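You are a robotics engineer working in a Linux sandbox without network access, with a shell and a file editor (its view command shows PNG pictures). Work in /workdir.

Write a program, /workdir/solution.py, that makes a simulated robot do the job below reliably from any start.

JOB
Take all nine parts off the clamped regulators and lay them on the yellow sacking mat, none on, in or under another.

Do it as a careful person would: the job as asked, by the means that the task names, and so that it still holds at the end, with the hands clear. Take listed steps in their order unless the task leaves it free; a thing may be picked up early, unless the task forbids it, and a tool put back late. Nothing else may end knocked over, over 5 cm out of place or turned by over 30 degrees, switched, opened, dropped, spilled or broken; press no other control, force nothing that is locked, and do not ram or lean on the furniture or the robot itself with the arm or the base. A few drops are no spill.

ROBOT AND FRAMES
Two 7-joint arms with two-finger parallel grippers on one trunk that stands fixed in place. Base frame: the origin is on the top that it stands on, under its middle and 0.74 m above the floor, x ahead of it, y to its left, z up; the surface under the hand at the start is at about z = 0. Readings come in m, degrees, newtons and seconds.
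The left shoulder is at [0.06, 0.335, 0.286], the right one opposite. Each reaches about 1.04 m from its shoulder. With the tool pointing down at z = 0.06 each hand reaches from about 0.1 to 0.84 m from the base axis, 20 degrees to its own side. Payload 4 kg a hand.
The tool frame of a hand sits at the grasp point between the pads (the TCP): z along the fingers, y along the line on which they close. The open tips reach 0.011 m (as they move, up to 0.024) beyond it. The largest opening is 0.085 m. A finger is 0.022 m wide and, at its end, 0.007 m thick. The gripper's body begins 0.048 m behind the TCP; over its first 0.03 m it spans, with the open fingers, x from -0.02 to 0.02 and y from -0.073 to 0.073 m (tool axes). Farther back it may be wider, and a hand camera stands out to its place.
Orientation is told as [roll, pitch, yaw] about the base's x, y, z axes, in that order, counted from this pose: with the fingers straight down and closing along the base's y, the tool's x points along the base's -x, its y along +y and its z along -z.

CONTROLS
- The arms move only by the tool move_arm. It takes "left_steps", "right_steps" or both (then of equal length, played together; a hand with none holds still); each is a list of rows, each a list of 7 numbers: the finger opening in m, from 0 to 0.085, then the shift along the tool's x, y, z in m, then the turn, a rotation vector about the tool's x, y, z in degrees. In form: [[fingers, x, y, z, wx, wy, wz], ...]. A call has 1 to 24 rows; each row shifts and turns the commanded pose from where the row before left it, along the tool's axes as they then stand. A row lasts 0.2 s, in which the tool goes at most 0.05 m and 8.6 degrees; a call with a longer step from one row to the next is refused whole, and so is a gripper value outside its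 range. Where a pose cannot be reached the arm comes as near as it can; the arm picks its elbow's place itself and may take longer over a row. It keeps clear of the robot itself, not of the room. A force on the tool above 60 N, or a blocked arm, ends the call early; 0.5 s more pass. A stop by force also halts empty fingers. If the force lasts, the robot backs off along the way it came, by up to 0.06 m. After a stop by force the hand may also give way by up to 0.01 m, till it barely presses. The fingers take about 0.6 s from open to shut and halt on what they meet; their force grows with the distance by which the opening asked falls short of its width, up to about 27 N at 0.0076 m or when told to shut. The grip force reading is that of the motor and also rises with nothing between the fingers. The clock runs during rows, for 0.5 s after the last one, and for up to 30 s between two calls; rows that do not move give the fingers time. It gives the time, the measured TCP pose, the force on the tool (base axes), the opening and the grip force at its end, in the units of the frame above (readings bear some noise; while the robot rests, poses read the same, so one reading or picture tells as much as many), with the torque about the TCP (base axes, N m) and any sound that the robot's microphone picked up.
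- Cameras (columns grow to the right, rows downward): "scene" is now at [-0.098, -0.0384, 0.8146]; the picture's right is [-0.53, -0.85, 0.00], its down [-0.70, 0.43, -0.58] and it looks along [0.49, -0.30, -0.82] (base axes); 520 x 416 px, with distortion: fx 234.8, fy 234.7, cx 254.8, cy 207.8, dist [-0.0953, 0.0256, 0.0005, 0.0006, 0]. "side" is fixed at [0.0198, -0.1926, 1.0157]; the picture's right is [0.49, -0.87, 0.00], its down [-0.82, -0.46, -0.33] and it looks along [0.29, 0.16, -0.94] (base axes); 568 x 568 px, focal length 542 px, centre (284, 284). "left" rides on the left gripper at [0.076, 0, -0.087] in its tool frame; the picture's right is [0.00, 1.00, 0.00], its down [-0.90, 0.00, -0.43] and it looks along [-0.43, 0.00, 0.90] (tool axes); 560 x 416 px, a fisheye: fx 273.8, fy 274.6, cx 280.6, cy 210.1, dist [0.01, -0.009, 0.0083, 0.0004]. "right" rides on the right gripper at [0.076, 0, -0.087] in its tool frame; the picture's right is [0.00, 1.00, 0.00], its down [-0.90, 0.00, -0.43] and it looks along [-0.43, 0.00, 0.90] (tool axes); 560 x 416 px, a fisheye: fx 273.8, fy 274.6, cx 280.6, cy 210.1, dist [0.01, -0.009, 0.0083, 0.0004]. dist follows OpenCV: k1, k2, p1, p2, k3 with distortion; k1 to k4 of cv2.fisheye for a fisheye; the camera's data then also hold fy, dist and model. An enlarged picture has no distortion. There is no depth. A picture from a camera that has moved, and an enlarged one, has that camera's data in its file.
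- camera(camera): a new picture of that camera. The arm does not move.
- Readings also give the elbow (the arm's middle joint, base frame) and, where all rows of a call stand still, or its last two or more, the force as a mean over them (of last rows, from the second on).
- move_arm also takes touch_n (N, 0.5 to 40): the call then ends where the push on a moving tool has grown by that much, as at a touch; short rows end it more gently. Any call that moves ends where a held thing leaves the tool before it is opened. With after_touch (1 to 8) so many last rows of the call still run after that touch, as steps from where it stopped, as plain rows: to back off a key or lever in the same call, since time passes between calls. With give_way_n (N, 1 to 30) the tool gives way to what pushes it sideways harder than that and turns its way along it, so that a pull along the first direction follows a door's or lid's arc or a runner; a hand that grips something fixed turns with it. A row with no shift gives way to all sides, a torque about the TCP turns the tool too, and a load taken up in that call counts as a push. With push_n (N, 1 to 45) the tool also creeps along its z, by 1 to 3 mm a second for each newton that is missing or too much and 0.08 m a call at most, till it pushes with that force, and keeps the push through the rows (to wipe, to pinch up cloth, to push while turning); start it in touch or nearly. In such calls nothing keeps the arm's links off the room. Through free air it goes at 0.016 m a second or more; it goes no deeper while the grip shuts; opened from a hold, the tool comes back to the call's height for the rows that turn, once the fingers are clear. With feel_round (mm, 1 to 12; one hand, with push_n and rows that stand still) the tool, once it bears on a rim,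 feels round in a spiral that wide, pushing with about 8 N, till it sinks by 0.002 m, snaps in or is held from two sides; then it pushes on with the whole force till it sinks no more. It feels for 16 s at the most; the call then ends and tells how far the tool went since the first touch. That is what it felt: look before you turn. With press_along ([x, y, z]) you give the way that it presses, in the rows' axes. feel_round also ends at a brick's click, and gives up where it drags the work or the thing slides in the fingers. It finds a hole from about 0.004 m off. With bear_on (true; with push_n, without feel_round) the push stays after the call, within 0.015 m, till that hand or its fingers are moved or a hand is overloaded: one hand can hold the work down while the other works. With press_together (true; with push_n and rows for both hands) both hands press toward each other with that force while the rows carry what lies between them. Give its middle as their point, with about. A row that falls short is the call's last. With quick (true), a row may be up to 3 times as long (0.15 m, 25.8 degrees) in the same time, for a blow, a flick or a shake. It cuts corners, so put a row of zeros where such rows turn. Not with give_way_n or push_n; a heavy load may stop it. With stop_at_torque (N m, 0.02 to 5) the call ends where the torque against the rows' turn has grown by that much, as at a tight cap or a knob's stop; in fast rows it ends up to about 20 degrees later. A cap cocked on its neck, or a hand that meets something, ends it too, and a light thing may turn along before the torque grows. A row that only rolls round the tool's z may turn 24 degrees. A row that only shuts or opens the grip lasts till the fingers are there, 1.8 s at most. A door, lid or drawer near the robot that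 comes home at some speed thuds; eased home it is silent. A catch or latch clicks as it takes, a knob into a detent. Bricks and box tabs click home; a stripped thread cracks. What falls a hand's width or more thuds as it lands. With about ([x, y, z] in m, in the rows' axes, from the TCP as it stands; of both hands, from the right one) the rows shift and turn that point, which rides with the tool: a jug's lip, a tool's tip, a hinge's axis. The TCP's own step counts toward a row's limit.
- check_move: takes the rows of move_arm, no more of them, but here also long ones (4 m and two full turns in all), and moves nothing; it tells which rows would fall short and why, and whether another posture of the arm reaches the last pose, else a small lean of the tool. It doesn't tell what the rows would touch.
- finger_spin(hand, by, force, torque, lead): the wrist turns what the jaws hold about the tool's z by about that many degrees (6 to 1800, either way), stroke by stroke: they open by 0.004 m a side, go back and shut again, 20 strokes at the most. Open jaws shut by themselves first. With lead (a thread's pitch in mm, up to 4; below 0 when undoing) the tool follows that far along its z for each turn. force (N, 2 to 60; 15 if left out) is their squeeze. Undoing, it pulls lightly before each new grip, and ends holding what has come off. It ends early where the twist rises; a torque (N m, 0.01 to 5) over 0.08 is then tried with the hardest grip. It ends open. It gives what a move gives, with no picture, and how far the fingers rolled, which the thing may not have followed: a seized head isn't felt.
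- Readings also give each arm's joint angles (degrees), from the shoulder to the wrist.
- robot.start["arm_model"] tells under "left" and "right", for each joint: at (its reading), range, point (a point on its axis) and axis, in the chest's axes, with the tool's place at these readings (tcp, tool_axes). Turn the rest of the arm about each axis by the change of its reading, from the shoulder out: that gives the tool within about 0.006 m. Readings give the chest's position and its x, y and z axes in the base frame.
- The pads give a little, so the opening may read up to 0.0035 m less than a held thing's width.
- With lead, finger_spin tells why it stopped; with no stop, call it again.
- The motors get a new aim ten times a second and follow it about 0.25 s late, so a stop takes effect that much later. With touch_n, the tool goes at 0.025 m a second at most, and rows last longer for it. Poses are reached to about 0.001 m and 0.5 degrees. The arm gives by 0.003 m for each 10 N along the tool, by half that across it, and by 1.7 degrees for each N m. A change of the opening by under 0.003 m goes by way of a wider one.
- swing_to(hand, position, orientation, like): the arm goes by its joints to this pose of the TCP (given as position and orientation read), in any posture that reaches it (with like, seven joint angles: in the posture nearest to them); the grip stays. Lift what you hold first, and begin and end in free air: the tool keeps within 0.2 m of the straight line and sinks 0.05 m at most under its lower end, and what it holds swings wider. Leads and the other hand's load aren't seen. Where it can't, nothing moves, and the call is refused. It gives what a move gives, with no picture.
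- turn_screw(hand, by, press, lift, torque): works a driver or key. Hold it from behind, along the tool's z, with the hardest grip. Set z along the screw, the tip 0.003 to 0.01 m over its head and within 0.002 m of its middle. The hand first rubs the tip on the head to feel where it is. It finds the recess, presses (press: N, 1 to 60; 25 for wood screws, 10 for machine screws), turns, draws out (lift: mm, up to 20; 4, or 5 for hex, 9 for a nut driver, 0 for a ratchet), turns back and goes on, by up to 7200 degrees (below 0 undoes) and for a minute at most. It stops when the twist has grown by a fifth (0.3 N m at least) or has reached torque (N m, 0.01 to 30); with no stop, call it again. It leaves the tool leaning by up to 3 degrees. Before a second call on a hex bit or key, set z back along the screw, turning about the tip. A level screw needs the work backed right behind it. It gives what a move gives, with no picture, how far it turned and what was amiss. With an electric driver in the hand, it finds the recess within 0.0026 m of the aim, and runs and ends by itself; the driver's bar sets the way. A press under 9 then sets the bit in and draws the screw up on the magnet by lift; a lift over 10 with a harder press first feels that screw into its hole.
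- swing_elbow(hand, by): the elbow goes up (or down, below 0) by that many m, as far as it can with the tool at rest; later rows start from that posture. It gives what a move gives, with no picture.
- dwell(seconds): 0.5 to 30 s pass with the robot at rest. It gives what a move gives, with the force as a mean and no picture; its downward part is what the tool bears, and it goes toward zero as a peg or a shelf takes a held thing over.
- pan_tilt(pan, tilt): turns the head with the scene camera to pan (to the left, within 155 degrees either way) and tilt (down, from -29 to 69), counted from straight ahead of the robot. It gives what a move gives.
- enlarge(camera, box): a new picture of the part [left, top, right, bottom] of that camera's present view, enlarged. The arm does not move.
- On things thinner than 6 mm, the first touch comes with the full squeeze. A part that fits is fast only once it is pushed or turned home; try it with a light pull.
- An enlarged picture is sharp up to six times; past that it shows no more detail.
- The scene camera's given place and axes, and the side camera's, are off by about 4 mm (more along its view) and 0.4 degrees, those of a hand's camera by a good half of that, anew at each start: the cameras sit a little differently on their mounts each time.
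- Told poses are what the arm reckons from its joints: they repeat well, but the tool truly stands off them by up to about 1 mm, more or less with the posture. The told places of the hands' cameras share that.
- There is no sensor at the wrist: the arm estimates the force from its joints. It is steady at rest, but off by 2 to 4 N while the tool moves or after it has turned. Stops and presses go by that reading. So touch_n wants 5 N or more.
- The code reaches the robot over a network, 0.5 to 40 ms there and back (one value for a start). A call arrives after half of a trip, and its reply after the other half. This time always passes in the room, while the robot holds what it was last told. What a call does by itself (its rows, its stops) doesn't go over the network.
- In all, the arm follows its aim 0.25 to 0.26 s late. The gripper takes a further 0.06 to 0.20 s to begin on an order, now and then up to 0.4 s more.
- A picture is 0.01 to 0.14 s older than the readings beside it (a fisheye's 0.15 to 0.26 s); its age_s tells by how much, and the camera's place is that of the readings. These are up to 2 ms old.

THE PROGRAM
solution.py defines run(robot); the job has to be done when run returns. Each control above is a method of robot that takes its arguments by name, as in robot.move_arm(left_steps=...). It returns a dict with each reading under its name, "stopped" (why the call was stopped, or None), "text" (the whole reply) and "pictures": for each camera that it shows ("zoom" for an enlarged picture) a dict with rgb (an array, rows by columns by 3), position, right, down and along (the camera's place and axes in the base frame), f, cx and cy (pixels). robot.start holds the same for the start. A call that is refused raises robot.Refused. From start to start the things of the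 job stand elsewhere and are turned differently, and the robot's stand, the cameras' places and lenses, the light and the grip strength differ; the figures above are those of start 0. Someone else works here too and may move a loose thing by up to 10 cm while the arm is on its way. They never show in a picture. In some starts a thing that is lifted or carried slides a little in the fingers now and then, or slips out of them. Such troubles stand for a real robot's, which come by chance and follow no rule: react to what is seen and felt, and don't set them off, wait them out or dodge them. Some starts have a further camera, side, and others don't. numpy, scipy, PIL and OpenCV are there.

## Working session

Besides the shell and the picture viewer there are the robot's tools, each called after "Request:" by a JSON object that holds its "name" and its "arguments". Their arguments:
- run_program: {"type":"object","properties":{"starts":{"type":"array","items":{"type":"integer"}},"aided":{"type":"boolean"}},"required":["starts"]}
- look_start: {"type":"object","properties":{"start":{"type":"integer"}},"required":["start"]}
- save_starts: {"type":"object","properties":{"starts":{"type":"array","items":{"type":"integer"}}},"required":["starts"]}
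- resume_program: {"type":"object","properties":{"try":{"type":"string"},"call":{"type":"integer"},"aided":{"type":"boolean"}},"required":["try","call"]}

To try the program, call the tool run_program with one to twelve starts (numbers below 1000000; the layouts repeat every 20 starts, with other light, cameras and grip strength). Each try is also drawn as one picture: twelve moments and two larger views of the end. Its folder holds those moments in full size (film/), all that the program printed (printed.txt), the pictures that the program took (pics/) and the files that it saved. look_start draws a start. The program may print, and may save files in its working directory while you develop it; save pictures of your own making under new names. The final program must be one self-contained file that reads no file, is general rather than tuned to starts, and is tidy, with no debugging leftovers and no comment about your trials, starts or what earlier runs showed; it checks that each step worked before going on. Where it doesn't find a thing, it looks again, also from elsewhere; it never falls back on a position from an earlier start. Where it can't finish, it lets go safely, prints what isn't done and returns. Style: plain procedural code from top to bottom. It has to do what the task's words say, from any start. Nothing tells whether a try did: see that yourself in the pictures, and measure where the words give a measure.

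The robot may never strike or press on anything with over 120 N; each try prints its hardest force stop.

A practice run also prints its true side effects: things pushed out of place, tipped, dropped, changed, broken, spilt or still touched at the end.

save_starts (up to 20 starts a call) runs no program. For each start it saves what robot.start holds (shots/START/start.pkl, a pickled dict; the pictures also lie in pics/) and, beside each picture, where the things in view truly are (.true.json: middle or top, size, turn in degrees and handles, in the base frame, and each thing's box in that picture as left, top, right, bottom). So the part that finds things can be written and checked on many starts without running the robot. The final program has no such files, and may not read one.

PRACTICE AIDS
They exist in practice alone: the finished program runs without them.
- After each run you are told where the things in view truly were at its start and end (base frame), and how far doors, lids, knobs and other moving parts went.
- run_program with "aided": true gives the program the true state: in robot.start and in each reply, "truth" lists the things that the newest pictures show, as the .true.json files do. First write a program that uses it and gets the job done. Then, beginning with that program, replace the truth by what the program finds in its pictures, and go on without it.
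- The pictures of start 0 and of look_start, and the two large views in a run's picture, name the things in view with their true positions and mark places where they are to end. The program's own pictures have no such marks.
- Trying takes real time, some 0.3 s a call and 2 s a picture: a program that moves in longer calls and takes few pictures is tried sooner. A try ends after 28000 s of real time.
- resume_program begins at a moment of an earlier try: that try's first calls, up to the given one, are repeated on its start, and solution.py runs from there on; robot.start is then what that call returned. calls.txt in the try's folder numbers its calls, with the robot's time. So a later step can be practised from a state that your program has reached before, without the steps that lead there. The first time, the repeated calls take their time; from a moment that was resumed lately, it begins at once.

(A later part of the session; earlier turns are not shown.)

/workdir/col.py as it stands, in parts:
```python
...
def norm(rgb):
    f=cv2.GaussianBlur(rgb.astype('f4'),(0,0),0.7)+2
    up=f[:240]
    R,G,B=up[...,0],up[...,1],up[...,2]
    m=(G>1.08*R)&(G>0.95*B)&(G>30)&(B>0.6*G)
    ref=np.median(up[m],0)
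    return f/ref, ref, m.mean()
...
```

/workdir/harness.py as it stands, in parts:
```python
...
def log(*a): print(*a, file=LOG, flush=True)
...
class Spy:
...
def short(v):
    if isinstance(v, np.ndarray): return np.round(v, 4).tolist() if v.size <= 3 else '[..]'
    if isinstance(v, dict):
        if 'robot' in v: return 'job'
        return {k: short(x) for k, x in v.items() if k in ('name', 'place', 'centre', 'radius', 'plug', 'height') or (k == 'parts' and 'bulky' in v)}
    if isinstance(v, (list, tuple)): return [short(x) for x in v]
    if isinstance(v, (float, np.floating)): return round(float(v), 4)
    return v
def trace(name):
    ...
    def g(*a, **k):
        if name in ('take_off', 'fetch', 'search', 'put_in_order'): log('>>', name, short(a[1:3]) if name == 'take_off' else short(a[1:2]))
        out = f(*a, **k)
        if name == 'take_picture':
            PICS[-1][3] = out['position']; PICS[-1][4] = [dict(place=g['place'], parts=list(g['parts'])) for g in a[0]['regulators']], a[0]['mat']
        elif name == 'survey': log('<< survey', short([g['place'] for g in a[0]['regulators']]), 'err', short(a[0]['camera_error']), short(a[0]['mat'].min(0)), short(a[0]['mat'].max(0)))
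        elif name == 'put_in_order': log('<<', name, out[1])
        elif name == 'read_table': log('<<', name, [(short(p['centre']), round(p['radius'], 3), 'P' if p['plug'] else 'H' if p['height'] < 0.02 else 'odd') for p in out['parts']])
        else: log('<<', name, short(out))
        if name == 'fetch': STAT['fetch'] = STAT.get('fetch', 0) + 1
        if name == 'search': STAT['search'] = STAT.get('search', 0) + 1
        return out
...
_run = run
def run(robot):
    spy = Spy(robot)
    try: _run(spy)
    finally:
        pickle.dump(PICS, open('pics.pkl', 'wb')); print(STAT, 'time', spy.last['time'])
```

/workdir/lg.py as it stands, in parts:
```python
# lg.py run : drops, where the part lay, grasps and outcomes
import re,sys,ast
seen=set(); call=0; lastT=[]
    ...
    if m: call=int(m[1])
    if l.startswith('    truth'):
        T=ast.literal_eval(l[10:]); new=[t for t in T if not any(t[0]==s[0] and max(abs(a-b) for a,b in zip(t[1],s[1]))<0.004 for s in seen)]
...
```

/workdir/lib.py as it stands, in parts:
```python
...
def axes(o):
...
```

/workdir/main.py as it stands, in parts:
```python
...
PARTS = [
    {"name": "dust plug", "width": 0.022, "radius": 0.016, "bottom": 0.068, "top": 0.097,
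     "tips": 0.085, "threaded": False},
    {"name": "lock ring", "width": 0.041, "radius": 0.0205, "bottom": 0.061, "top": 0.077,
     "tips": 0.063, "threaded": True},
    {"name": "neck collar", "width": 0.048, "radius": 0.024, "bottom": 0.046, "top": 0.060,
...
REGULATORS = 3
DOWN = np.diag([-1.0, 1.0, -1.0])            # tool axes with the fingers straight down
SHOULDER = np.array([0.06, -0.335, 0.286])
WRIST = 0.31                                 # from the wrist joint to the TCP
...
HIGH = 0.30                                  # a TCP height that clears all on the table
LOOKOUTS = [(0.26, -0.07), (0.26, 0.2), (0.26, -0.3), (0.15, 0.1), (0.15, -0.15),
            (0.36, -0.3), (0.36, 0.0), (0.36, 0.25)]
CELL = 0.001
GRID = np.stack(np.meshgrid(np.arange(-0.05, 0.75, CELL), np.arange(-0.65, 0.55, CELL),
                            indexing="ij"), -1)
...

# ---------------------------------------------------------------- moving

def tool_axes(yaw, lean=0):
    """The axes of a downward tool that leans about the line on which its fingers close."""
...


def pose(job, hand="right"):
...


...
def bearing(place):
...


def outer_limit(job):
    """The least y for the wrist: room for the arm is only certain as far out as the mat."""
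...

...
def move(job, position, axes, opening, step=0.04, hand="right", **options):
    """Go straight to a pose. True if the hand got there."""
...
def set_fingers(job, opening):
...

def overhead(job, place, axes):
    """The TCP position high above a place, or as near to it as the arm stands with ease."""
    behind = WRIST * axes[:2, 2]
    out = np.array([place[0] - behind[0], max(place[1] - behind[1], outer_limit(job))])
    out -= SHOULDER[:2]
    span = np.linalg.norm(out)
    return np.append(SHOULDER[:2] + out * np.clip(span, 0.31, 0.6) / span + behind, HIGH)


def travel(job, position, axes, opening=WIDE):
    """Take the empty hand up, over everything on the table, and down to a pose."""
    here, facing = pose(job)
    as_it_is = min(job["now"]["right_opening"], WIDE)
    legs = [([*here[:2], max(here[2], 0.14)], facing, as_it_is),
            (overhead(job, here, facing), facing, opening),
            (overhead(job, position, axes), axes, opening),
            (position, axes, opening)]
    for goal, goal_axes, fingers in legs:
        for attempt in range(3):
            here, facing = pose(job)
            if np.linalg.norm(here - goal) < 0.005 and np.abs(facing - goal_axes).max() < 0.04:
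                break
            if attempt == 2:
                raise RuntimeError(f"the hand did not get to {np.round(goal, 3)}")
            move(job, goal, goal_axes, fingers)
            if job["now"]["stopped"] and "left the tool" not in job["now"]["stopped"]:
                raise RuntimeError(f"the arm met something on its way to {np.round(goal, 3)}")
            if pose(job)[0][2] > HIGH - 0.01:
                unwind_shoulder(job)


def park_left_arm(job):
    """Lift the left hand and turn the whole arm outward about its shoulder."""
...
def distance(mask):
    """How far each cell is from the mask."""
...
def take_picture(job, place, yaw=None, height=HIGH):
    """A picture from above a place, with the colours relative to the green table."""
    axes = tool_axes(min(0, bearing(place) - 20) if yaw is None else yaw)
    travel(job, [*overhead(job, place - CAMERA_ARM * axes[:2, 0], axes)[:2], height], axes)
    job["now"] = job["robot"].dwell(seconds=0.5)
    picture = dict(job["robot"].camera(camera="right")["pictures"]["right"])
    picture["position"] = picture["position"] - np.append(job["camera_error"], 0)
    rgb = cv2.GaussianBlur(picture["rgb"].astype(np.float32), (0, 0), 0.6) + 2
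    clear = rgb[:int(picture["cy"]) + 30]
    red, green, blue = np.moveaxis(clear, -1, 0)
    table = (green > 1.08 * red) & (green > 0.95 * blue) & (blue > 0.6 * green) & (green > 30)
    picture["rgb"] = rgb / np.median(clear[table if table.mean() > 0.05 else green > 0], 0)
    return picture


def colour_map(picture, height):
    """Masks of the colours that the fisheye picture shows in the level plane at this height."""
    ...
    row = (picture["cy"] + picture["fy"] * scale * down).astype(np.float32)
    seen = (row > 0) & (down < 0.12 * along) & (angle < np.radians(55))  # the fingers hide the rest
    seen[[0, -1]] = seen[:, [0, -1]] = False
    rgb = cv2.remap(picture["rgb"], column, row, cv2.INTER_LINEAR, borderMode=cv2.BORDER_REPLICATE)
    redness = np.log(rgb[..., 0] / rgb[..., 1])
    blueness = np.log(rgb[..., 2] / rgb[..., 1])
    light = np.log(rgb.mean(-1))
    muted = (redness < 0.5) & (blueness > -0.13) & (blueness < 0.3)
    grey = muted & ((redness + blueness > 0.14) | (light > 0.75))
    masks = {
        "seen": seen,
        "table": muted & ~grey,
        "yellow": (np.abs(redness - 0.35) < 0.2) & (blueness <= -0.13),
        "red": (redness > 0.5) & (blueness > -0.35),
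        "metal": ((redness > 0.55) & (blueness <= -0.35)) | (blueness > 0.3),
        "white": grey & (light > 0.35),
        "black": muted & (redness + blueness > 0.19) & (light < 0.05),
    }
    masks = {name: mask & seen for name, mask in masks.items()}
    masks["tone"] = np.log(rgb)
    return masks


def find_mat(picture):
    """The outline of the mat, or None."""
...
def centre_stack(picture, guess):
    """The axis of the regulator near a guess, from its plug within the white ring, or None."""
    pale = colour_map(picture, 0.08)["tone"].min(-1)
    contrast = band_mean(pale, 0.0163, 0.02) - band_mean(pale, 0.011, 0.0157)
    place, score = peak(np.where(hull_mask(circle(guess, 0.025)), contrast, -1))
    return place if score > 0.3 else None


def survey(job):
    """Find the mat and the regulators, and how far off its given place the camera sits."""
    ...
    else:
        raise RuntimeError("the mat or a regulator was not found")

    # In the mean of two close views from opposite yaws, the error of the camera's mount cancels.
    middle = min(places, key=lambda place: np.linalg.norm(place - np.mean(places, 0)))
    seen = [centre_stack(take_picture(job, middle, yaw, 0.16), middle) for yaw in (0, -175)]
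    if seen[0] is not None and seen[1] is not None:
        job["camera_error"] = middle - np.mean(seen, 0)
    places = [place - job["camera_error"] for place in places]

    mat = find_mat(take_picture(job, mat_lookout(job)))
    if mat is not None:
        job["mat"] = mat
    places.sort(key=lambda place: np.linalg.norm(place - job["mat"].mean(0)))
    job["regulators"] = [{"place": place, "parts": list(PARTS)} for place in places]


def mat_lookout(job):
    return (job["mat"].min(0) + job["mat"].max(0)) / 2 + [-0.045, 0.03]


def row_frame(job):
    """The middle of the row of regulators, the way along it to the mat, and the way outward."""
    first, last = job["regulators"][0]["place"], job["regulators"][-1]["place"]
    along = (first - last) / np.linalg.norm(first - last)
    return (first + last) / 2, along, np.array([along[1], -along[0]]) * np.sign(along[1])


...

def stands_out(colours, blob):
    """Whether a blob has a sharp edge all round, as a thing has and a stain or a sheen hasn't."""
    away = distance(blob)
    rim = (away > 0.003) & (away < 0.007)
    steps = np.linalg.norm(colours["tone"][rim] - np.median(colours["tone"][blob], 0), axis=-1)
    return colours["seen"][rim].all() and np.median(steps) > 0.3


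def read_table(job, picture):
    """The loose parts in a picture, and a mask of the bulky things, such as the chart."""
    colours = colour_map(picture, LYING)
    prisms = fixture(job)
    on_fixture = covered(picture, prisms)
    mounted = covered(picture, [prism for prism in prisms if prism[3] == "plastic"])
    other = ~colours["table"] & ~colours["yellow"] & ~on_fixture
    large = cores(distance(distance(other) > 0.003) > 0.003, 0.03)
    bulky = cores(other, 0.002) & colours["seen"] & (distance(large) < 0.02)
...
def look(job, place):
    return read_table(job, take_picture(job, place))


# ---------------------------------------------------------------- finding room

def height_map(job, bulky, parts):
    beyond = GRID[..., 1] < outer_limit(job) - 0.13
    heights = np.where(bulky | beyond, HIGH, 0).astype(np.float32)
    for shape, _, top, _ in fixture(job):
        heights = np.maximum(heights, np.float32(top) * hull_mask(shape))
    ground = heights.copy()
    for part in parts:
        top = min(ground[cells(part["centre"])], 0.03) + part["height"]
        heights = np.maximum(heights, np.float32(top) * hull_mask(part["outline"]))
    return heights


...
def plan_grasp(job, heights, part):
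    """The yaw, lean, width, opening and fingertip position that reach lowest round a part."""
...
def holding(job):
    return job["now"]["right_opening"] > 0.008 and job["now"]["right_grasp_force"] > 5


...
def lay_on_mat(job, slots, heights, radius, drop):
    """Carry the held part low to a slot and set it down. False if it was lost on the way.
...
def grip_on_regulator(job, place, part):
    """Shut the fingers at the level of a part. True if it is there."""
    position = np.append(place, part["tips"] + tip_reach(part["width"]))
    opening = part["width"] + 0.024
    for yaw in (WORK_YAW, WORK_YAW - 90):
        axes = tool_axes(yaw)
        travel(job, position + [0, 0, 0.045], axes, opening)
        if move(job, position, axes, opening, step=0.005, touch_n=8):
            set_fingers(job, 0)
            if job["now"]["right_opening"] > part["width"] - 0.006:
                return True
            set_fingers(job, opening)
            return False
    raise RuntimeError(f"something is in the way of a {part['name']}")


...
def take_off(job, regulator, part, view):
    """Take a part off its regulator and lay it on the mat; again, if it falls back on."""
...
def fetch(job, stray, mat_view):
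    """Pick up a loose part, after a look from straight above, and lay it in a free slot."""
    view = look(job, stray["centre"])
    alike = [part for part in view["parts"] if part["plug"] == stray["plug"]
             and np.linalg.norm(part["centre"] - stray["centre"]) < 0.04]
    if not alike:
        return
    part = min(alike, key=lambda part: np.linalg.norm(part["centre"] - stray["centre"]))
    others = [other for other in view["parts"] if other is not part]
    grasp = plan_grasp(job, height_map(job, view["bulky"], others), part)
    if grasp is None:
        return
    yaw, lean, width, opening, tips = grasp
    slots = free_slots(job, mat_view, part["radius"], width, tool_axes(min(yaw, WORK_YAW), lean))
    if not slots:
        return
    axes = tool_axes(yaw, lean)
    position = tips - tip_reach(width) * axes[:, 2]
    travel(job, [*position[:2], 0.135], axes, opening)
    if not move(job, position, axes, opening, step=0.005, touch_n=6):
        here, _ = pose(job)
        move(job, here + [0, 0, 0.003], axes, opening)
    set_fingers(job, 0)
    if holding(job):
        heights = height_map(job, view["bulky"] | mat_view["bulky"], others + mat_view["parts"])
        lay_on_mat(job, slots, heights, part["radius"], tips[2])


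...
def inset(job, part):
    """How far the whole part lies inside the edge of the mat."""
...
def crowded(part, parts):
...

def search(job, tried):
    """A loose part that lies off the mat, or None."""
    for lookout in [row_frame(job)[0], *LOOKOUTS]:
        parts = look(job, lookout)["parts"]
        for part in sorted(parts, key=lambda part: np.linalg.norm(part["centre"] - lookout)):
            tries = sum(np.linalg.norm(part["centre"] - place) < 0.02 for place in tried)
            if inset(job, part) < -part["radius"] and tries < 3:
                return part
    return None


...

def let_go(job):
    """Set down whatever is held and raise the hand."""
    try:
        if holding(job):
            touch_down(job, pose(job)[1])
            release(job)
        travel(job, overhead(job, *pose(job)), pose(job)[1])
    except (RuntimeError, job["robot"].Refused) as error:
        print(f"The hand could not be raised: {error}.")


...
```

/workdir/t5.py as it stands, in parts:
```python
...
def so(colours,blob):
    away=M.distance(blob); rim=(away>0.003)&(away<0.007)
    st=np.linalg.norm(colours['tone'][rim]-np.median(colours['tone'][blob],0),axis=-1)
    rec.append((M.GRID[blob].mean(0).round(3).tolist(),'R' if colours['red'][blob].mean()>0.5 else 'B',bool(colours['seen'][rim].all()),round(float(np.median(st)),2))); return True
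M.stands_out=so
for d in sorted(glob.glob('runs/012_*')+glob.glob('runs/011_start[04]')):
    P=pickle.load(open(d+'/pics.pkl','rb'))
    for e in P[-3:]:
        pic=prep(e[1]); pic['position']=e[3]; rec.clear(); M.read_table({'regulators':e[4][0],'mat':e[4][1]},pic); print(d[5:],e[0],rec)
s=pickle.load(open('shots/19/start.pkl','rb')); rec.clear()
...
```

```bash
cd /workdir && python lg.py 013_start3 | awk 'NR<=48'
```

```text
31 << put_in_order 0
38 !! drop at [ 0.259 -0.057  0.137] width 0.022
40 << lay_on_mat False
50 >> fetch [{[0.2427, -0.0853], 0.0177, 0.032, True}]
53 << plan_grasp [15, 0, 0.0294, 0.0514, [0.2416, -0.0866, 0.002]]
68 << put_in_order 1
76 !! drop at [0.273 0.115 0.137] width 0.022
78 << lay_on_mat False
95 >> fetch [{[0.2921, 0.1168], 0.0167, 0.032, True}]
106 >> fetch [{[0.292, 0.1162], 0.0166, 0.032, True}]
117 >> fetch [{[0.2918, 0.1165], 0.0167, 0.032, True}]
158 << search None
158 << put_in_order 1
182 >> fetch [{[0.2919, 0.1167], 0.0165, 0.032, True}]
194 >> fetch [{[0.292, 0.1163], 0.0169, 0.032, True}]
205 >> fetch [{[0.2919, 0.1165], 0.0168, 0.032, True}]
246 << search None
246 << put_in_order 2
273 >> fetch [{[0.292, 0.1166], 0.0167, 0.032, True}]
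285 >> fetch [{[0.2917, 0.1167], 0.0167, 0.032, True}]
296 >> fetch [{[0.2919, 0.1169], 0.0167, 0.032, True}]
338 << search None
338 << put_in_order 3
348 !! drop at [0.314 0.114 0.121] width 0.0403
350 << lay_on_mat False
367 >> fetch [{[0.3376, 0.1171], 0.0206, 0.017, False}]
370 << plan_grasp [-30, 0, 0.041, 0.063, [0.3387, 0.118, 0.002]]
391 >> fetch [{[0.292, 0.1167], 0.017, 0.032, True}]
402 >> fetch [{[0.2921, 0.1163], 0.0167, 0.032, True}]
413 >> fetch [{[0.2921, 0.1168], 0.0166, 0.032, True}]
455 << search None
455 << put_in_order 4
472 !! drop at [ 0.336 -0.132  0.041] width 0.0403
474 << lay_on_mat False
492 >> fetch [{[0.2921, 0.1168], 0.0167, 0.032, True}]
503 >> fetch [{[0.2924, 0.1166], 0.0166, 0.032, True}]
514 >> fetch [{[0.2921, 0.1169], 0.0165, 0.032, True}]
556 << search None
556 << put_in_order 5
563 !! drop at [ 0.232 -0.002  0.119] width 0.0475
565 << lay_on_mat False
576 >> fetch [{[0.1778, -0.0474], 0.0241, 0.017, False}]
579 << plan_grasp [-105, 0, 0.048, 0.07, [0.1784, -0.0491, 0.002]]
598 >> fetch [{[0.2921, 0.1163], 0.0167, 0.032, True}]
609 >> fetch [{[0.2918, 0.1166], 0.0167, 0.032, True}]
621 >> fetch [{[0.2919, 0.1167], 0.0168, 0.032, True}]
662 << search None
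662 << put_in_order 6
```

```bash
cd /workdir && sed -i "s/l.startswith('    truth')/l.startswith('   truth')/; s/l\[10:\]/l[9:]/" lg.py && for s in 16 3 1 4 8 12; do echo == $s; python lg.py 013_start$s | grep -A0 -E "  T|!!" | cut -c1-150 | awk '/!!/{printf "\n%s", $0; n=0; next} {if(n<2) printf " | %s", $0; n++}' | cut -c1-250; echo; done; python show.py 013_start3 @0.28,0.115,0.07 94 98 -1
```

```text
== 16

43 !! drop at [ 0.427 -0.397  0.057] width 0.022 | -- | 58   T [('red plug', [0.404, -0.422, 0.015], 110)]
109 !! drop at [ 0.275 -0.083  0.12 ] width 0.0408 | -- | 123   T [('white ring', [0.243, -0.627, 0.021], 90)]
240 !! drop at [0.303 0.015 0.121] width 0.0408 | -- | 256   T [('white ring', [0.395, 0.009, 0.008], 180)]
400 !! drop at [0.303 0.114 0.121] width 0.0404 | --
698 !! drop at [0.295 0.014 0.119] width 0.0476 | --
852 !! drop at [ 0.363 -0.178  0.04 ] width 0.0476

== 3

38 !! drop at [ 0.259 -0.057  0.137] width 0.022 | -- | 50   T [('red plug', [0.243, -0.084, 0.015], 110)]
76 !! drop at [0.273 0.115 0.137] width 0.022 | -- | 91   T [('black plug', [0.292, 0.118, 0.015], 180)]
348 !! drop at [0.314 0.114 0.121] width 0.0403 | -- | 363   T [('white ring', [0.338, 0.119, 0.008], 0)]
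472 !! drop at [ 0.336 -0.132  0.041] width 0.0403 | -- | 488   T [('white ring', [0.34, -0.153, 0.008], 0)]
563 !! drop at [ 0.232 -0.002  0.119] width 0.0475 | -- | 576   T [('cream collar', [0.179, -0.048, 0.015], 22)]
669 !! drop at [0.248 0.114 0.119] width 0.0475 | -- | 683   T [('cream collar', [0.309, 0.113, 0.015], 157), ('black plug', [0.346, 0.122, 0.015], 180)]
736 !! drop at [0.297 0.212 0.119] width 0.0475 | -- | 751   T [('cream collar', [0.3, 0.215, 0.007], 0)]

== 1
 | 49   T [('red plug', [0.432, -0.318, 0.015], 0)] | --
57 !! drop at [0.324 0.115 0.137] width 0.022 | -- | 70   T [('black plug', [0.384, 0.118, 0.015], 110)]
105 !! drop at [0.364 0.086 0.057] width 0.022 | -- | 120   T [('red plug', [0.364, 0.067, 0.014], 49)]
155 !! drop at [0.281 0.004 0.12 ] width 0.0409 | -- | 169   T [('white ring', [0.437, 0.008, 0.008], 180)]
203 !! drop at [0.274 0.114 0.121] width 0.0405 | --
274 !! drop at [ 0.327 -0.192  0.041] width 0.0405 | --
335 !! drop at [0.281 0.215 0.119] width 0.0477

== 4
 | 47   T [('red plug', [0.369, -0.269, 0.015], 0)] | --
74 !! mislay [ 0.347 -0.257] | 89   T [('red plug', [0.342, -0.178, 0.015], 110)] | --
99 !! drop at [0.261 0.067 0.121] width 0.0405 | -- | 113   T [('white ring', [0.41, 0.091, 0.009], 3)]
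150 !! drop at [ 0.331 -0.107  0.041] width 0.0405 | -- | 166   T [('white ring', [0.322, -0.115, 0.008], 0)]
176 !! drop at [0.299 0.263 0.121] width 0.0405 | -- | 191   T [('white ring', [0.327, 0.303, 0.008], 0)]
222 !! mislay [ 0.275 -0.048] | 232   T [('cream collar', [0.274, -0.047, 0.007], 0)] | --

== 8

42 !! drop at [ 0.259 -0.104  0.137] width 0.022 | -- | 54   T [('red plug', [0.231, -0.116, 0.015], 110)]
100 !! mislay [ 0.327 -0.236] | 112   T [('red plug', [0.328, -0.236, 0.015], 0)] | --
121 !! mislay [ 0.368 -0.409] | 135   T [('white ring', [0.369, -0.408, 0.008], 0), ('red plug', [0.34, -0.328, 0.015], 110)] | --
178 !! drop at [0.293 0.069 0.121] width 0.0408 | -- | 194   T [('white ring', [0.296, 0.094, 0.008], 0)]
227 !! drop at [0.239 0.162 0.121] width 0.0404 | -- | 242   T [('white ring', [0.429, 0.155, 0.009], 3)]
273 !! drop at [ 0.239 -0.11   0.119] width 0.0476 | -- | 286   T [('cream collar', [0.217, -0.13, 0.007], 0)]
328 !! drop at [0.263 0.065 0.12 ] width 0.0476 | -- | 342   T [('cream collar', [0.348, 0.069, 0.007], 180)]
376 !! drop at [0.252 0.164 0.12 ] width 0.0476 | -- | 390   T [('cream collar', [0.325, 0.157, 0.007], 180)]

== 12

37 !! mislay [ 0.351 -0.35 ] | 48   T [('red plug', [0.352, -0.35, 0.015], 0)] | --
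76 !! drop at [0.315 0.081 0.057] width 0.022 | -- | 90   T [('black plug', [0.315, 0.074, 0.015], 0)]
141 !! drop at [0.315 0.07  0.057] width 0.022 | -- | 155   T [('red plug', [0.314, 0.065, 0.015], 0)]
188 !! drop at [0.269 0.018 0.12 ] width 0.0404 | -- | 202   T [('white ring', [0.4, 0.028, 0.008], 180)]
260 !! drop at [0.313 0.213 0.121] width 0.0404 | -- | 275   T [('white ring', [0.33, 0.243, 0.008], 0)]
307 !! drop at [0.23  0.017 0.12 ] width 0.0476 | -- | 320   T [('cream collar', [0.284, 0.018, 0.024], 90)]
370 !! drop at [0.227 0.212 0.119] width 0.0476 | -- | 384   T [('cream collar', [0.28, 0.213, 0.024], 116)]

92 [([0.377, -0.311], 0.017, True, 0.032), ([0.291, 0.116], 0.017, True, 0.032)]
99 [([0.372, -0.313], 0.022, True, 0.032)]
776 [([0.331, -0.319], 0.019, True, 0.032), ([0.377, -0.309], 0.018, True, 0.032), ([0.376, -0.207], 0.015, True, 0.032), ([0.215, -0.131], 0.024, False, 0.017), ([0.262, -0.174], 0.024, False, 0.017), ([0.305, -0.269], 0.021, False, 0.017), ([0.314, -0.208], 0.024, False, 0.017), ([0.339, -0.154], 0.021, False, 0.017), ([0.363, -0.262], 0.021, False, 0.017)]
```

View /workdir/tmp/a.png

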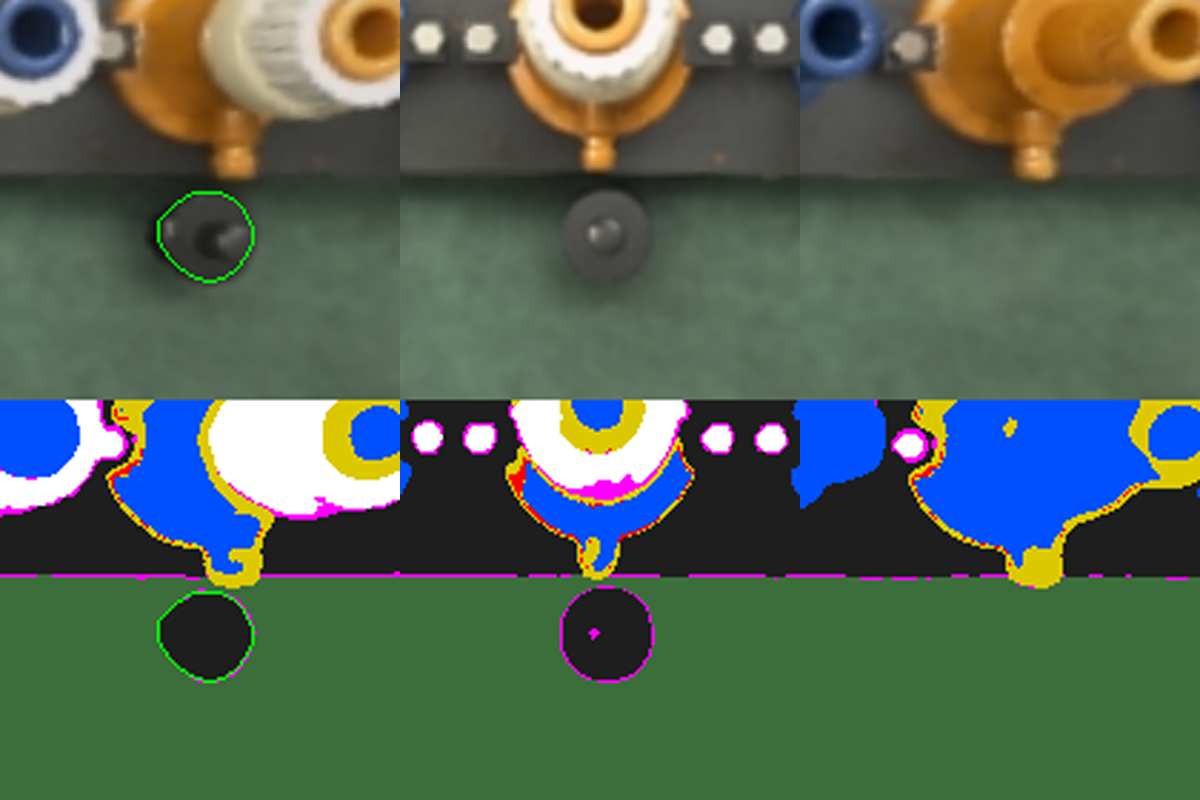

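```bash
cd /workdir && sed -n '/^    419 /,/^    460 /p' runs/013_start16/log.txt | grep -v truth | cut -c1-215 | head -36; python show.py 013_start16 @0.24,-0.58,0.07 123 139 143
```

```text
    419 dwell {'seconds': 0.5} t821.8 p[0.3521, 0.0141, 0.3015] o[0.2, 0.0, -0.2] F[1.5, 0.5, -0.4] w0.0852 g0.1 E-0.2321 J[44, 20, -7, 83, 2, 77, 128]  
<< read_table [([0.4072, -0.4372], 0.021, 'P'), ([0.4305, -0.3915], 0.022, 'P'), ([0.364, -0.4095], 0.018, 'P'), ([0.3748, 0.1091], 0.021, 'H'), ([0.31, -0.405], 0.031, 'odd')]
<< search {'centre': [0.3748, 0.1091], 'radius': 0.0206, 'height': 0.017, 'plug': False}
>> fetch [{'centre': [0.3748, 0.1091], 'radius': 0.0206, 'height': 0.017, 'plug': False}]
    421 move_arm {'right_steps': 4} t823.6 p[0.4502, 0.1085, 0.2992] o[0.0, 0.2, -0.2] F[0.5, 0.8, -1.1] w0.0852 g0.0 E-0.136 J[46, 41, -5, 49, 3, 91, 130]  
    422 dwell {'seconds': 0.5} t824.6 p[0.4502, 0.1085, 0.2995] o[0.2, 0.0, -0.2] F[0.4, 0.1, -0.9] w0.0852 g0.0 E-0.1371 J[46, 40, -5, 49, 3, 90, 130]  
<< read_table [([0.3745, 0.1098], 0.021, 'H')]
<< plan_grasp [-30, 0, 0.041, 0.063, [0.3745, 0.1098, 0.002]]
<< free_slots [[[0.394, -0.346], '[..]'], [[0.342, -0.346], '[..]'], [[0.426, -0.306], '[..]']]
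    424 move_arm {'right_steps': 4} t827.4 p[0.3744, 0.1106, 0.3006] o[-0.3, -0.1, -29.6] F[2.9, -0.8, 0.7] w0.0632 g0.0 E-0.146 J[55, 33, 0, 62, 0, 85, 96]  
    425 move_arm {'right_steps': 5} t828.9 p[0.375, 0.11, 0.1344] o[0.0, 0.0, -30.1] F[1.0, -2.5, -1.6] w0.0632 g0.0 E-0.1119 J[54, 40, 0, 81, 0, 59, 96]  
    426 move_arm {'right_steps': 22, 'touch_n': 6} t832.2 p[0.3752, 0.1099, 0.0724] o[0.0, 0.0, -30.1] F[1.4, 2.3, 1.9] w0.0632 g0.0 E-0.089 J[55, 45, 1, 84, -1, 50, 96] stopped in row 14 (right hand): the force on 
    427 move_arm {'right_steps': 1} t832.9 p[0.3751, 0.1099, 0.0755] o[0.1, -0.1, -30.1] F[1.4, 2.2, 1.5] w0.0632 g0.1 E-0.091 J[55, 45, 1, 84, -1, 51, 96]  
    428 move_arm {'right_steps': 1} t834.2 p[0.3751, 0.11, 0.0753] o[0.1, -0.1, -30.1] F[1.2, 2.2, 1.7] w0.0 g21.7 E-0.09 J[55, 45, 1, 84, -1, 51, 96]  
<< fetch None
    429 move_arm {'right_steps': 2} t835.1 p[0.3754, 0.1092, 0.14] o[0.1, 0.0, -30.1] F[0.7, 3.3, 0.4] w0.0 g22.1 E-0.1152 J[54, 40, 0, 81, 0, 59, 96]  
    430 move_arm {'right_steps': 5} t836.6 p[0.3749, 0.1112, 0.3001] o[0.3, -0.1, -30.2] F[2.1, 3.2, 0.4] w0.0852 g0.0 E-0.148 J[54, 33, 0, 63, 0, 84, 96]  
    431 move_arm {'right_steps': 6} t838.4 p[0.3717, -0.1089, 0.3006] o[0.2, 0.0, -17.4] F[2.1, 2.9, 0.7] w0.0852 g0.2 E-0.2879 J[36, 11, 1, 96, 0, 73, 128]  
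    432 move_arm {'right_steps': 5} t839.9 p[0.3677, -0.2917, 0.3012] o[0.1, 0.0, -6.8] F[-0.1, 3.6, 1.0] w0.0852 g0.0 E-0.332 J[17, 1, 10, 107, 0, 72, 167]  
    433 dwell {'seconds': 0.5} t840.9 p[0.3682, -0.291, 0.3011] o[-0.1, 0.1, -6.8] F[0.2, 3.0, -0.1] w0.0852 g0.1 E-0.332 J[17, 1, 10, 106, 0, 72, 166]  
<< read_table [([0.405, -0.428], 0.016, 'P'), ([0.432, -0.3837], 0.017, 'P'), ([0.365, -0.4038], 0.015, 'P'), ([0.3134, -0.4039], 0.021, 'H'), ([0.3755, 0.1095], 0.024, 'H'), ([0.2355, -0.6315], 0.019, 'odd')]
>> search [[[0.3748, 0.1091]]]
    435 move_arm {'right_steps': 4} t843.5 p[0.3608, -0.1388, 0.3009] o[-0.2, 0.0, -3.7] F[-0.1, 1.0, -0.7] w0.0852 g0.1 E-0.3062 J[31, 8, -2, 99, 0, 73, 144]  
    436 move_arm {'right_steps': 4} t844.9 p[0.3517, 0.0143, 0.2992] o[-0.7, 0.1, -0.2] F[0.3, 2.0, -0.1] w0.0852 g0.1 E-0.2272 J[46, 21, -6, 82, 2, 78, 128]  
    437 dwell {'seconds': 0.5} t845.9 p[0.3516, 0.0138, 0.2996] o[-0.4, 0.1, -0.2] F[-0.3, 2.3, 0.9] w0.0852 g0.1 E-0.228 J[46, 21, -6, 83, 2, 77, 128]  
<< read_table [([0.4065, -0.4375], 0.022, 'P'), ([0.4305, -0.3915], 0.021, 'P'), ([0.3645, -0.41], 0.018, 'P'), ([0.375, 0.1095], 0.021, 'H'), ([0.31, -0.405], 0.031, 'odd')]
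<< search {'centre': [0.375, 0.1095], 'radius': 0.0206, 'height': 0.017, 'plug': False}
>> fetch [{'centre': [0.375, 0.1095], 'radius': 0.0206, 'height': 0.017, 'plug': False}]
    439 move_arm {'right_steps': 4} t847.7 p[0.4507, 0.1095, 0.2999] o[0.0, 0.0, 0.3] F[-0.7, 3.4, 1.0] w0.0852 g0.0 E-0.1341 J[47, 41, -4, 49, 2, 91, 131]  
    440 dwell {'seconds': 0.5} t848.7 p[0.4507, 0.1091, 0.3003] o[0.1, -0.2, 0.3] F[0.0, 3.3, 1.3] w0.0852 g0.1 E-0.135 J[47, 40, -4, 49, 2, 90, 131]  
<< read_table [([0.3745, 0.1097], 0.021, 'H')]
<< plan_grasp [-30, 0, 0.041, 0.063, [0.3745, 0.1097, 0.002]]
<< free_slots [[[0.394, -0.346], '[..]'], [[0.342, -0.346], '[..]'], [[0.426, -0.306], '[..]']]
    442 move_arm {'right_steps': 4} t851.4 p[0.3746, 0.1113, 0.3005] o[0.1, 0.3, -30.0] F[-0.1, 1.7, 2.0] w0.0632 g0.1 E-0.1459 J[55, 33, 1, 62, -1, 85, 96]  
    443 move_arm {'right_steps': 5} t852.9 p[0.3749, 0.1095, 0.135] o[-0.1, -0.2, -30.0] F[-0.5, 1.2, 2.7] w0.0632 g0.0 E-0.1099 J[55, 40, 1, 81, -1, 59, 96]  
    444 move_arm {'right_steps': 23, 'touch_n': 6} t858.0 p[0.3744, 0.1091, 0.0242] o[-0.1, -0.1, -30.0] F[1.2, 2.7, 1.9] w0.0632 g0.0 E-0.0701 J[55, 50, 1, 86, -1, 44, 96]  
124 [([0.405, -0.428], 0.015, True, 0.032), ([0.431, -0.384], 0.017, True, 0.032), ([0.367, -0.402], 0.015, True, 0.032), ([0.236, -0.631], 0.02, False, 0.045)]
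140 [([0.404, -0.427], 0.015, True, 0.032), ([0.431, -0.384], 0.017, True, 0.032), ([0.366, -0.402], 0.014, True, 0.032), ([0.236, -0.631], 0.02, False, 0.045)]
144 [([0.404, -0.42], 0.017, True, 0.032), ([0.432, -0.378], 0.018, True, 0.032), ([0.366, -0.398], 0.016, True, 0.032), ([0.238, -0.628], 0.022, False, 0.045)]
```

View /workdir/tmp/a.png

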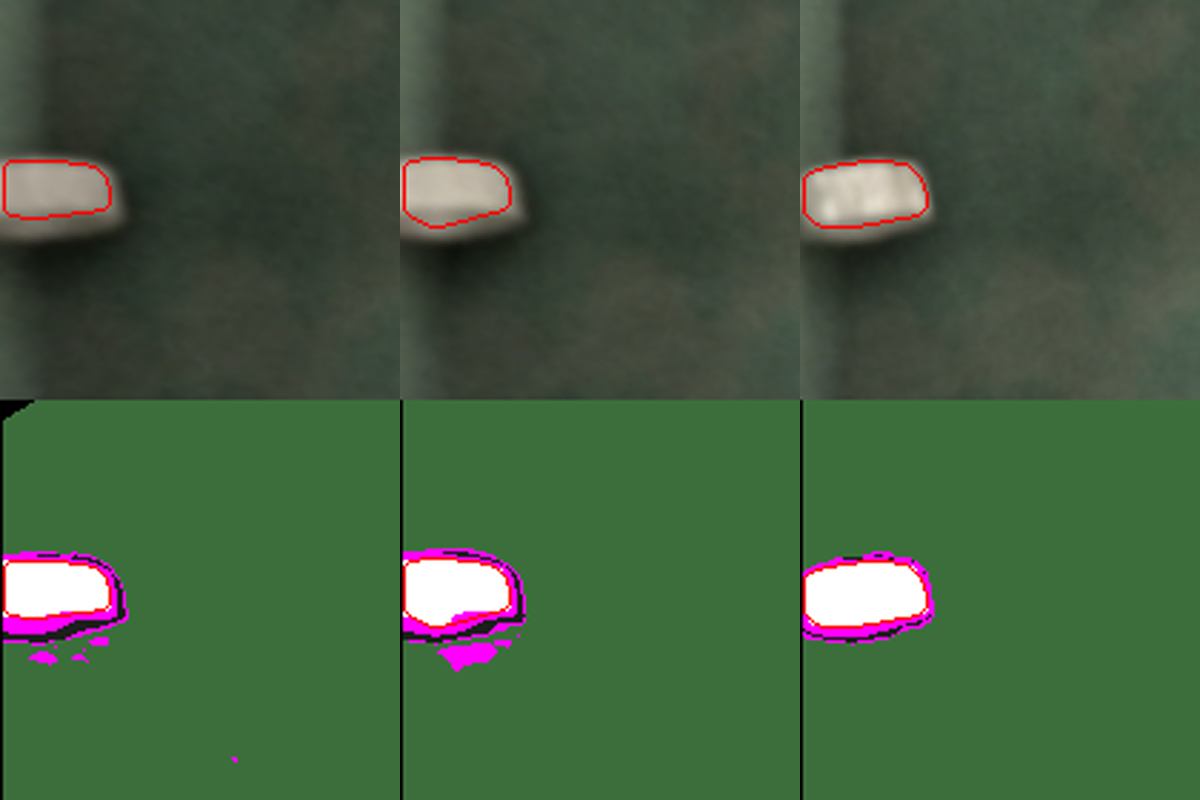

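```bash
cd /workdir && cp main.py tmp/main_013.py && python - <<'E'
s=open('main.py').read()
def rep(a,b,n=1):
    global s
    assert s.count(a)==n,(a,s.count(a)); s=s.replace(a,b)
def between(a,b,new):
    global s
    i=s.index(a); j=s.index(b,i) if b else len(s); s=s[:i]+new+s[j:]

rep('np.arange(-0.65, 0.55, CELL)','np.arange(-0.68, 0.52, CELL)')
between('def overhead(','def travel(','''def feel_down(job, position, axes, opening):
    """Lower the empty hand gently to a pose. False if it stays just above something it met.

    The force reading wanders, so only a second stop at the same height counts as a touch.
    """
    met = np.inf
    for _ in range(4):
        if move(job, position, axes, opening, step=0.005, touch_n=7):
            return True
        here, _ = pose(job)
        move(job, here + [0, 0, 0.003], axes, opening)
        if abs(here[2] - met) < 0.003:
            break
        met = here[2]
    return False


def overhead(job, place, axes):
    """The TCP position high above a place, or as near to it as the arm stands with ease."""
    behind = WRIST * axes[:2, 2]
    aside = max(place[1] - behind[1], outer_limit(job)) - SHOULDER[1]
    ahead = max(place[0] - behind[0] - SHOULDER[0], np.sqrt(max(0.31 ** 2 - aside ** 2, 0)))
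    out = np.array([ahead, aside]) * min(1, 0.6 / np.hypot(ahead, aside))
    return np.append(SHOULDER[:2] + out + behind, HIGH)


''')
rep('''    axes = tool_axes(min(0, bearing(place) - 20) if yaw is None else yaw)
''','''    axes = tool_axes(min(0, bearing(overhead(job, place, DOWN)) - 20) if yaw is None else yaw)
''')
rep('''    grey = muted & ((redness + blueness > 0.14) | (light > 0.75))
''','''    greyness = redness + blueness
    grey = muted & ((greyness > 0.14) | (light > 0.75))
''')
rep('muted & (redness + blueness > 0.19)','muted & (greyness > 0.19)')
rep('''    masks["tone"] = np.log(rgb)
    return masks
''','''    return dict(masks, greyness=greyness, pale=np.log(rgb.min(-1)))
''')
rep('colour_map(picture, 0.08)["tone"].min(-1)','colour_map(picture, 0.08)["pale"]')
between('def stands_out(','def read_table(','''def stands_out(colours, blob):
    """Whether the hue changes sharply round a blob, as at a thing and not at a stain or a sheen."""
    away = distance(blob)
    rim = (away > 0.002) & (away < 0.005)
    step = np.median(colours["greyness"][blob]) - np.median(colours["greyness"][rim])
    return colours["seen"][rim].all() and step > 0.15


''')
rep('''    places = [place - job["camera_error"] for place in places]

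    mat = find_mat(take_picture(job, mat_lookout(job)))
    if mat is not None:
        job["mat"] = mat
''','''    places = [place - job["camera_error"] for place in places]
''')
between('def mat_lookout(','def row_frame(','')
rep('''    return read_table(job, take_picture(job, place))
''','''    return read_table(job, take_picture(job, place))


def look_at_mat(job):
    """What lies on and about the mat, whose outline is taken anew in case it has been moved."""
    picture = take_picture(job, (job["mat"].min(0) + job["mat"].max(0)) / 2 + [-0.045, 0.03])
    mat = find_mat(picture)
    if mat is None:
        raise RuntimeError("the mat is no longer to be seen")
    job["mat"] = mat
    return read_table(job, picture)
''')
rep('''def height_map(job, bulky, parts):
    beyond = GRID[..., 1] < outer_limit(job) - 0.13
''','''def height_map(job, bulky, parts, free_to=np.inf):
    """How high things stand. Far beyond the mat there may be a wall, unless it is free to a y."""
    beyond = GRID[..., 1] < min(outer_limit(job) - 0.13, free_to)
''')
rep('return job["now"]["right_opening"] > 0.008 and','return job["now"]["right_opening"] > 0.004 and')
rep('''        if move(job, position, axes, opening, step=0.005, touch_n=8):
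''','''        if feel_down(job, position, axes, opening):
''')
rep('''    grasp = plan_grasp(job, height_map(job, view["bulky"], others), part)
''','''    free_to = part["centre"][1] - 0.018
    grasp = plan_grasp(job, height_map(job, view["bulky"], others, free_to), part)
''')
between('    if not move(job, position, axes, opening, step=0.005, touch_n=6):','# ------------','''    feel_down(job, position, axes, opening)
    set_fingers(job, 0)
    if not holding(job):
        set_fingers(job, opening)
        return
    heights = height_map(job, view["bulky"] | mat_view["bulky"], others + mat_view["parts"], free_to)
    lay_on_mat(job, slots, heights, part["radius"], tips[2])


''')
between('def search(','def let_go(','''def tries(part, tried):
    return sum(np.linalg.norm(part["centre"] - place) < 0.015 for place in tried)


def search(job, tried):
    """A loose part that lies off the mat, or None."""
    for lookout in [row_frame(job)[0], *LOOKOUTS]:
        strays = [part for part in look(job, lookout)["parts"]
                  if inset(job, part) < -part["radius"] and tries(part, tried) < 3]
        if strays:
            return min(strays, key=lambda part: np.linalg.norm(part["centre"] - lookout))
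    return None


def put_in_order(job):
    """Fetch parts until all that are off lie apart on the mat. Returns the last view of it."""
    expected = sum(len(PARTS) - len(regulator["parts"]) for regulator in job["regulators"])
    tried = []
    while True:
        view = look_at_mat(job)
        near = [part for part in view["parts"] if inset(job, part) > -2 * part["radius"]]
        amiss = [part for part in near if inset(job, part) < 0.009 or crowded(part, near)]
        job["laid"] = len(near) - len(amiss)
        stray = min((part for part in amiss if tries(part, tried) < 3),
                    key=lambda part: tries(part, tried), default=None)
        if stray is None and job["laid"] < expected:
            stray = search(job, tried)
        if stray is None or len(tried) == 10:
            return view
        tried.append(stray["centre"])
        fetch(job, stray, view)


''')
between('def run(',None,'''def strip_regulators(job):
    """Take off whatever is still on, kind by kind, and check the mat after each part."""
    if not job["regulators"]:
        survey(job)
    view = put_in_order(job)
    for part in PARTS:
        for regulator in job["regulators"]:
            if regulator["parts"][:1] == [part]:
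                take_off(job, regulator, part, view)
                view = put_in_order(job)


def run(robot):
    job = {"robot": robot, "now": robot.start, "camera_error": np.zeros(2), "mat": None,
           "regulators": [], "laid": 0}
    wanted = REGULATORS * len(PARTS)
    park_left_arm(job)
    for _ in range(3):
        try:
            strip_regulators(job)
        except (RuntimeError, robot.Refused) as error:
            print(f"Interrupted: {error}.")
            let_go(job)
            continue
        if job["laid"] >= wanted and not any(regulator["parts"] for regulator in job["regulators"]):
            print(f"Done: all {wanted} parts lie apart on the mat.")
            return
    for number, regulator in enumerate(job["regulators"], 1):
        for part in regulator["parts"]:
            print(f"Not done: the {part['name']} is still on regulator {number}.")
    print(f"Not done: {job['laid']} of {wanted} parts were last seen lying apart on the mat.")
''')
open('main.py','w').write(s)
h=open('harness.py').read()
h=h.replace("log('<<', name, out[1])","log('<<', name, a[0]['laid'])")
open('harness.py','w').write(h)
t=open('t5.py').read()
t=t.replace("(away>0.003)&(away<0.007)","(away>0.002)&(away<0.005)").replace("st=np.linalg.norm(colours['tone'][rim]-np.median(colours['tone'][blob],0),axis=-1)","st=np.median(colours['greyness'][blob])-np.median(colours['greyness'][rim])")
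t=t.replace("for d in sorted(glob.glob('runs/012_*')+glob.glob('runs/011_start[04]')):","for d in sorted(glob.glob('runs/013_*')):").replace("for e in P[-3:]:","vals=[]\n    for e in P[9:45]:").replace("print(d[5:],e[0],rec)","vals+=[(r[3],r[1],r[0],e[0]) for r in rec if r[2]]\n    print(d,len(vals),sorted(vals)[:5])")
open('t5.py','w').write(t)
E
python lint.py | grep -v -E "blobs|covered"; python t5.py
```

```text
unused search tried
unused globals set()
long 680
runs/013_start1 71 [(0.19, 'B', [0.388, -0.321], 357), (0.2, 'B', [0.389, 0.125], 71), (0.22, 'B', [0.385, 0.119], 78), (0.24, 'B', [0.387, -0.321], 174), (0.24, 'B', [0.387, 0.118], 75)]
runs/013_start12 76 [(0.21, 'B', [0.329, -0.321], 163), (0.22, 'B', [0.329, -0.32], 208), (0.22, 'B', [0.33, -0.322], 280), (0.24, 'B', [0.329, -0.322], 160), (0.24, 'B', [0.329, -0.322], 325)]
runs/013_start16 86 [(0.15, 'B', [0.368, -0.412], 216), (0.19, 'B', [0.364, -0.41], 152), (0.19, 'B', [0.364, -0.408], 228), (0.19, 'B', [0.365, -0.41], 261), (0.22, 'B', [0.365, -0.409], 176)]
runs/013_start3 81 [(0.23, 'B', [0.292, 0.116], 148), (0.23, 'B', [0.292, 0.117], 125), (0.24, 'B', [0.292, 0.116], 179), (0.24, 'B', [0.292, 0.117], 92), (0.24, 'B', [0.292, 0.117], 103)]
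runs/013_start4 46 [(0.23, 'B', [0.32, -0.276], 200), (0.23, 'B', [0.321, -0.277], 118), (0.24, 'B', [0.321, -0.277], 196), (0.35, 'B', [0.32, -0.274], 236), (0.35, 'B', [0.32, -0.272], 217)]
runs/013_start8 74 [(0.22, 'B', [0.328, -0.368], 247), (0.23, 'B', [0.328, -0.367], 303), (0.24, 'B', [0.328, -0.367], 395), (0.25, 'B', [0.328, -0.368], 347), (0.25, 'B', [0.328, -0.367], 199)]
[([0.215, 0.022], 'R', True, 0.63), ([0.215, 0.257], 'R', True, 0.64), ([0.184, -0.334], 'B', True, 0.08)]
```

```bash
cd /workdir && sed -i 's/step > 0.15/step > 0.12/' main.py && python - <<'E'
s=open('main.py').read()
s=s.replace('''    heights = height_map(job, view["bulky"] | mat_view["bulky"], others + mat_view["parts"], free_to)
''','''    bulky = view["bulky"] | mat_view["bulky"]
    heights = height_map(job, bulky, others + mat_view["parts"], free_to)
''')
open('main.py','w').write(s)
E
cat > only_search.py <<'E'

def strip_regulators(job):
    survey(job); look_at_mat(job)
    found = []
    for lookout in [row_frame(job)[0], *LOOKOUTS]:
        found += [(STAT['calls'], short(p['centre']), round(p['radius'], 3), p['plug']) for p in look(job, lookout)['parts']]
    print('found', found, 'regs', short([g['place'] for g in job['regulators']]))
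    job['laid'] = 9; job['regulators'] = []
E
cat main.py harness.py only_search.py > solution.py
```

```text
(no output)
```

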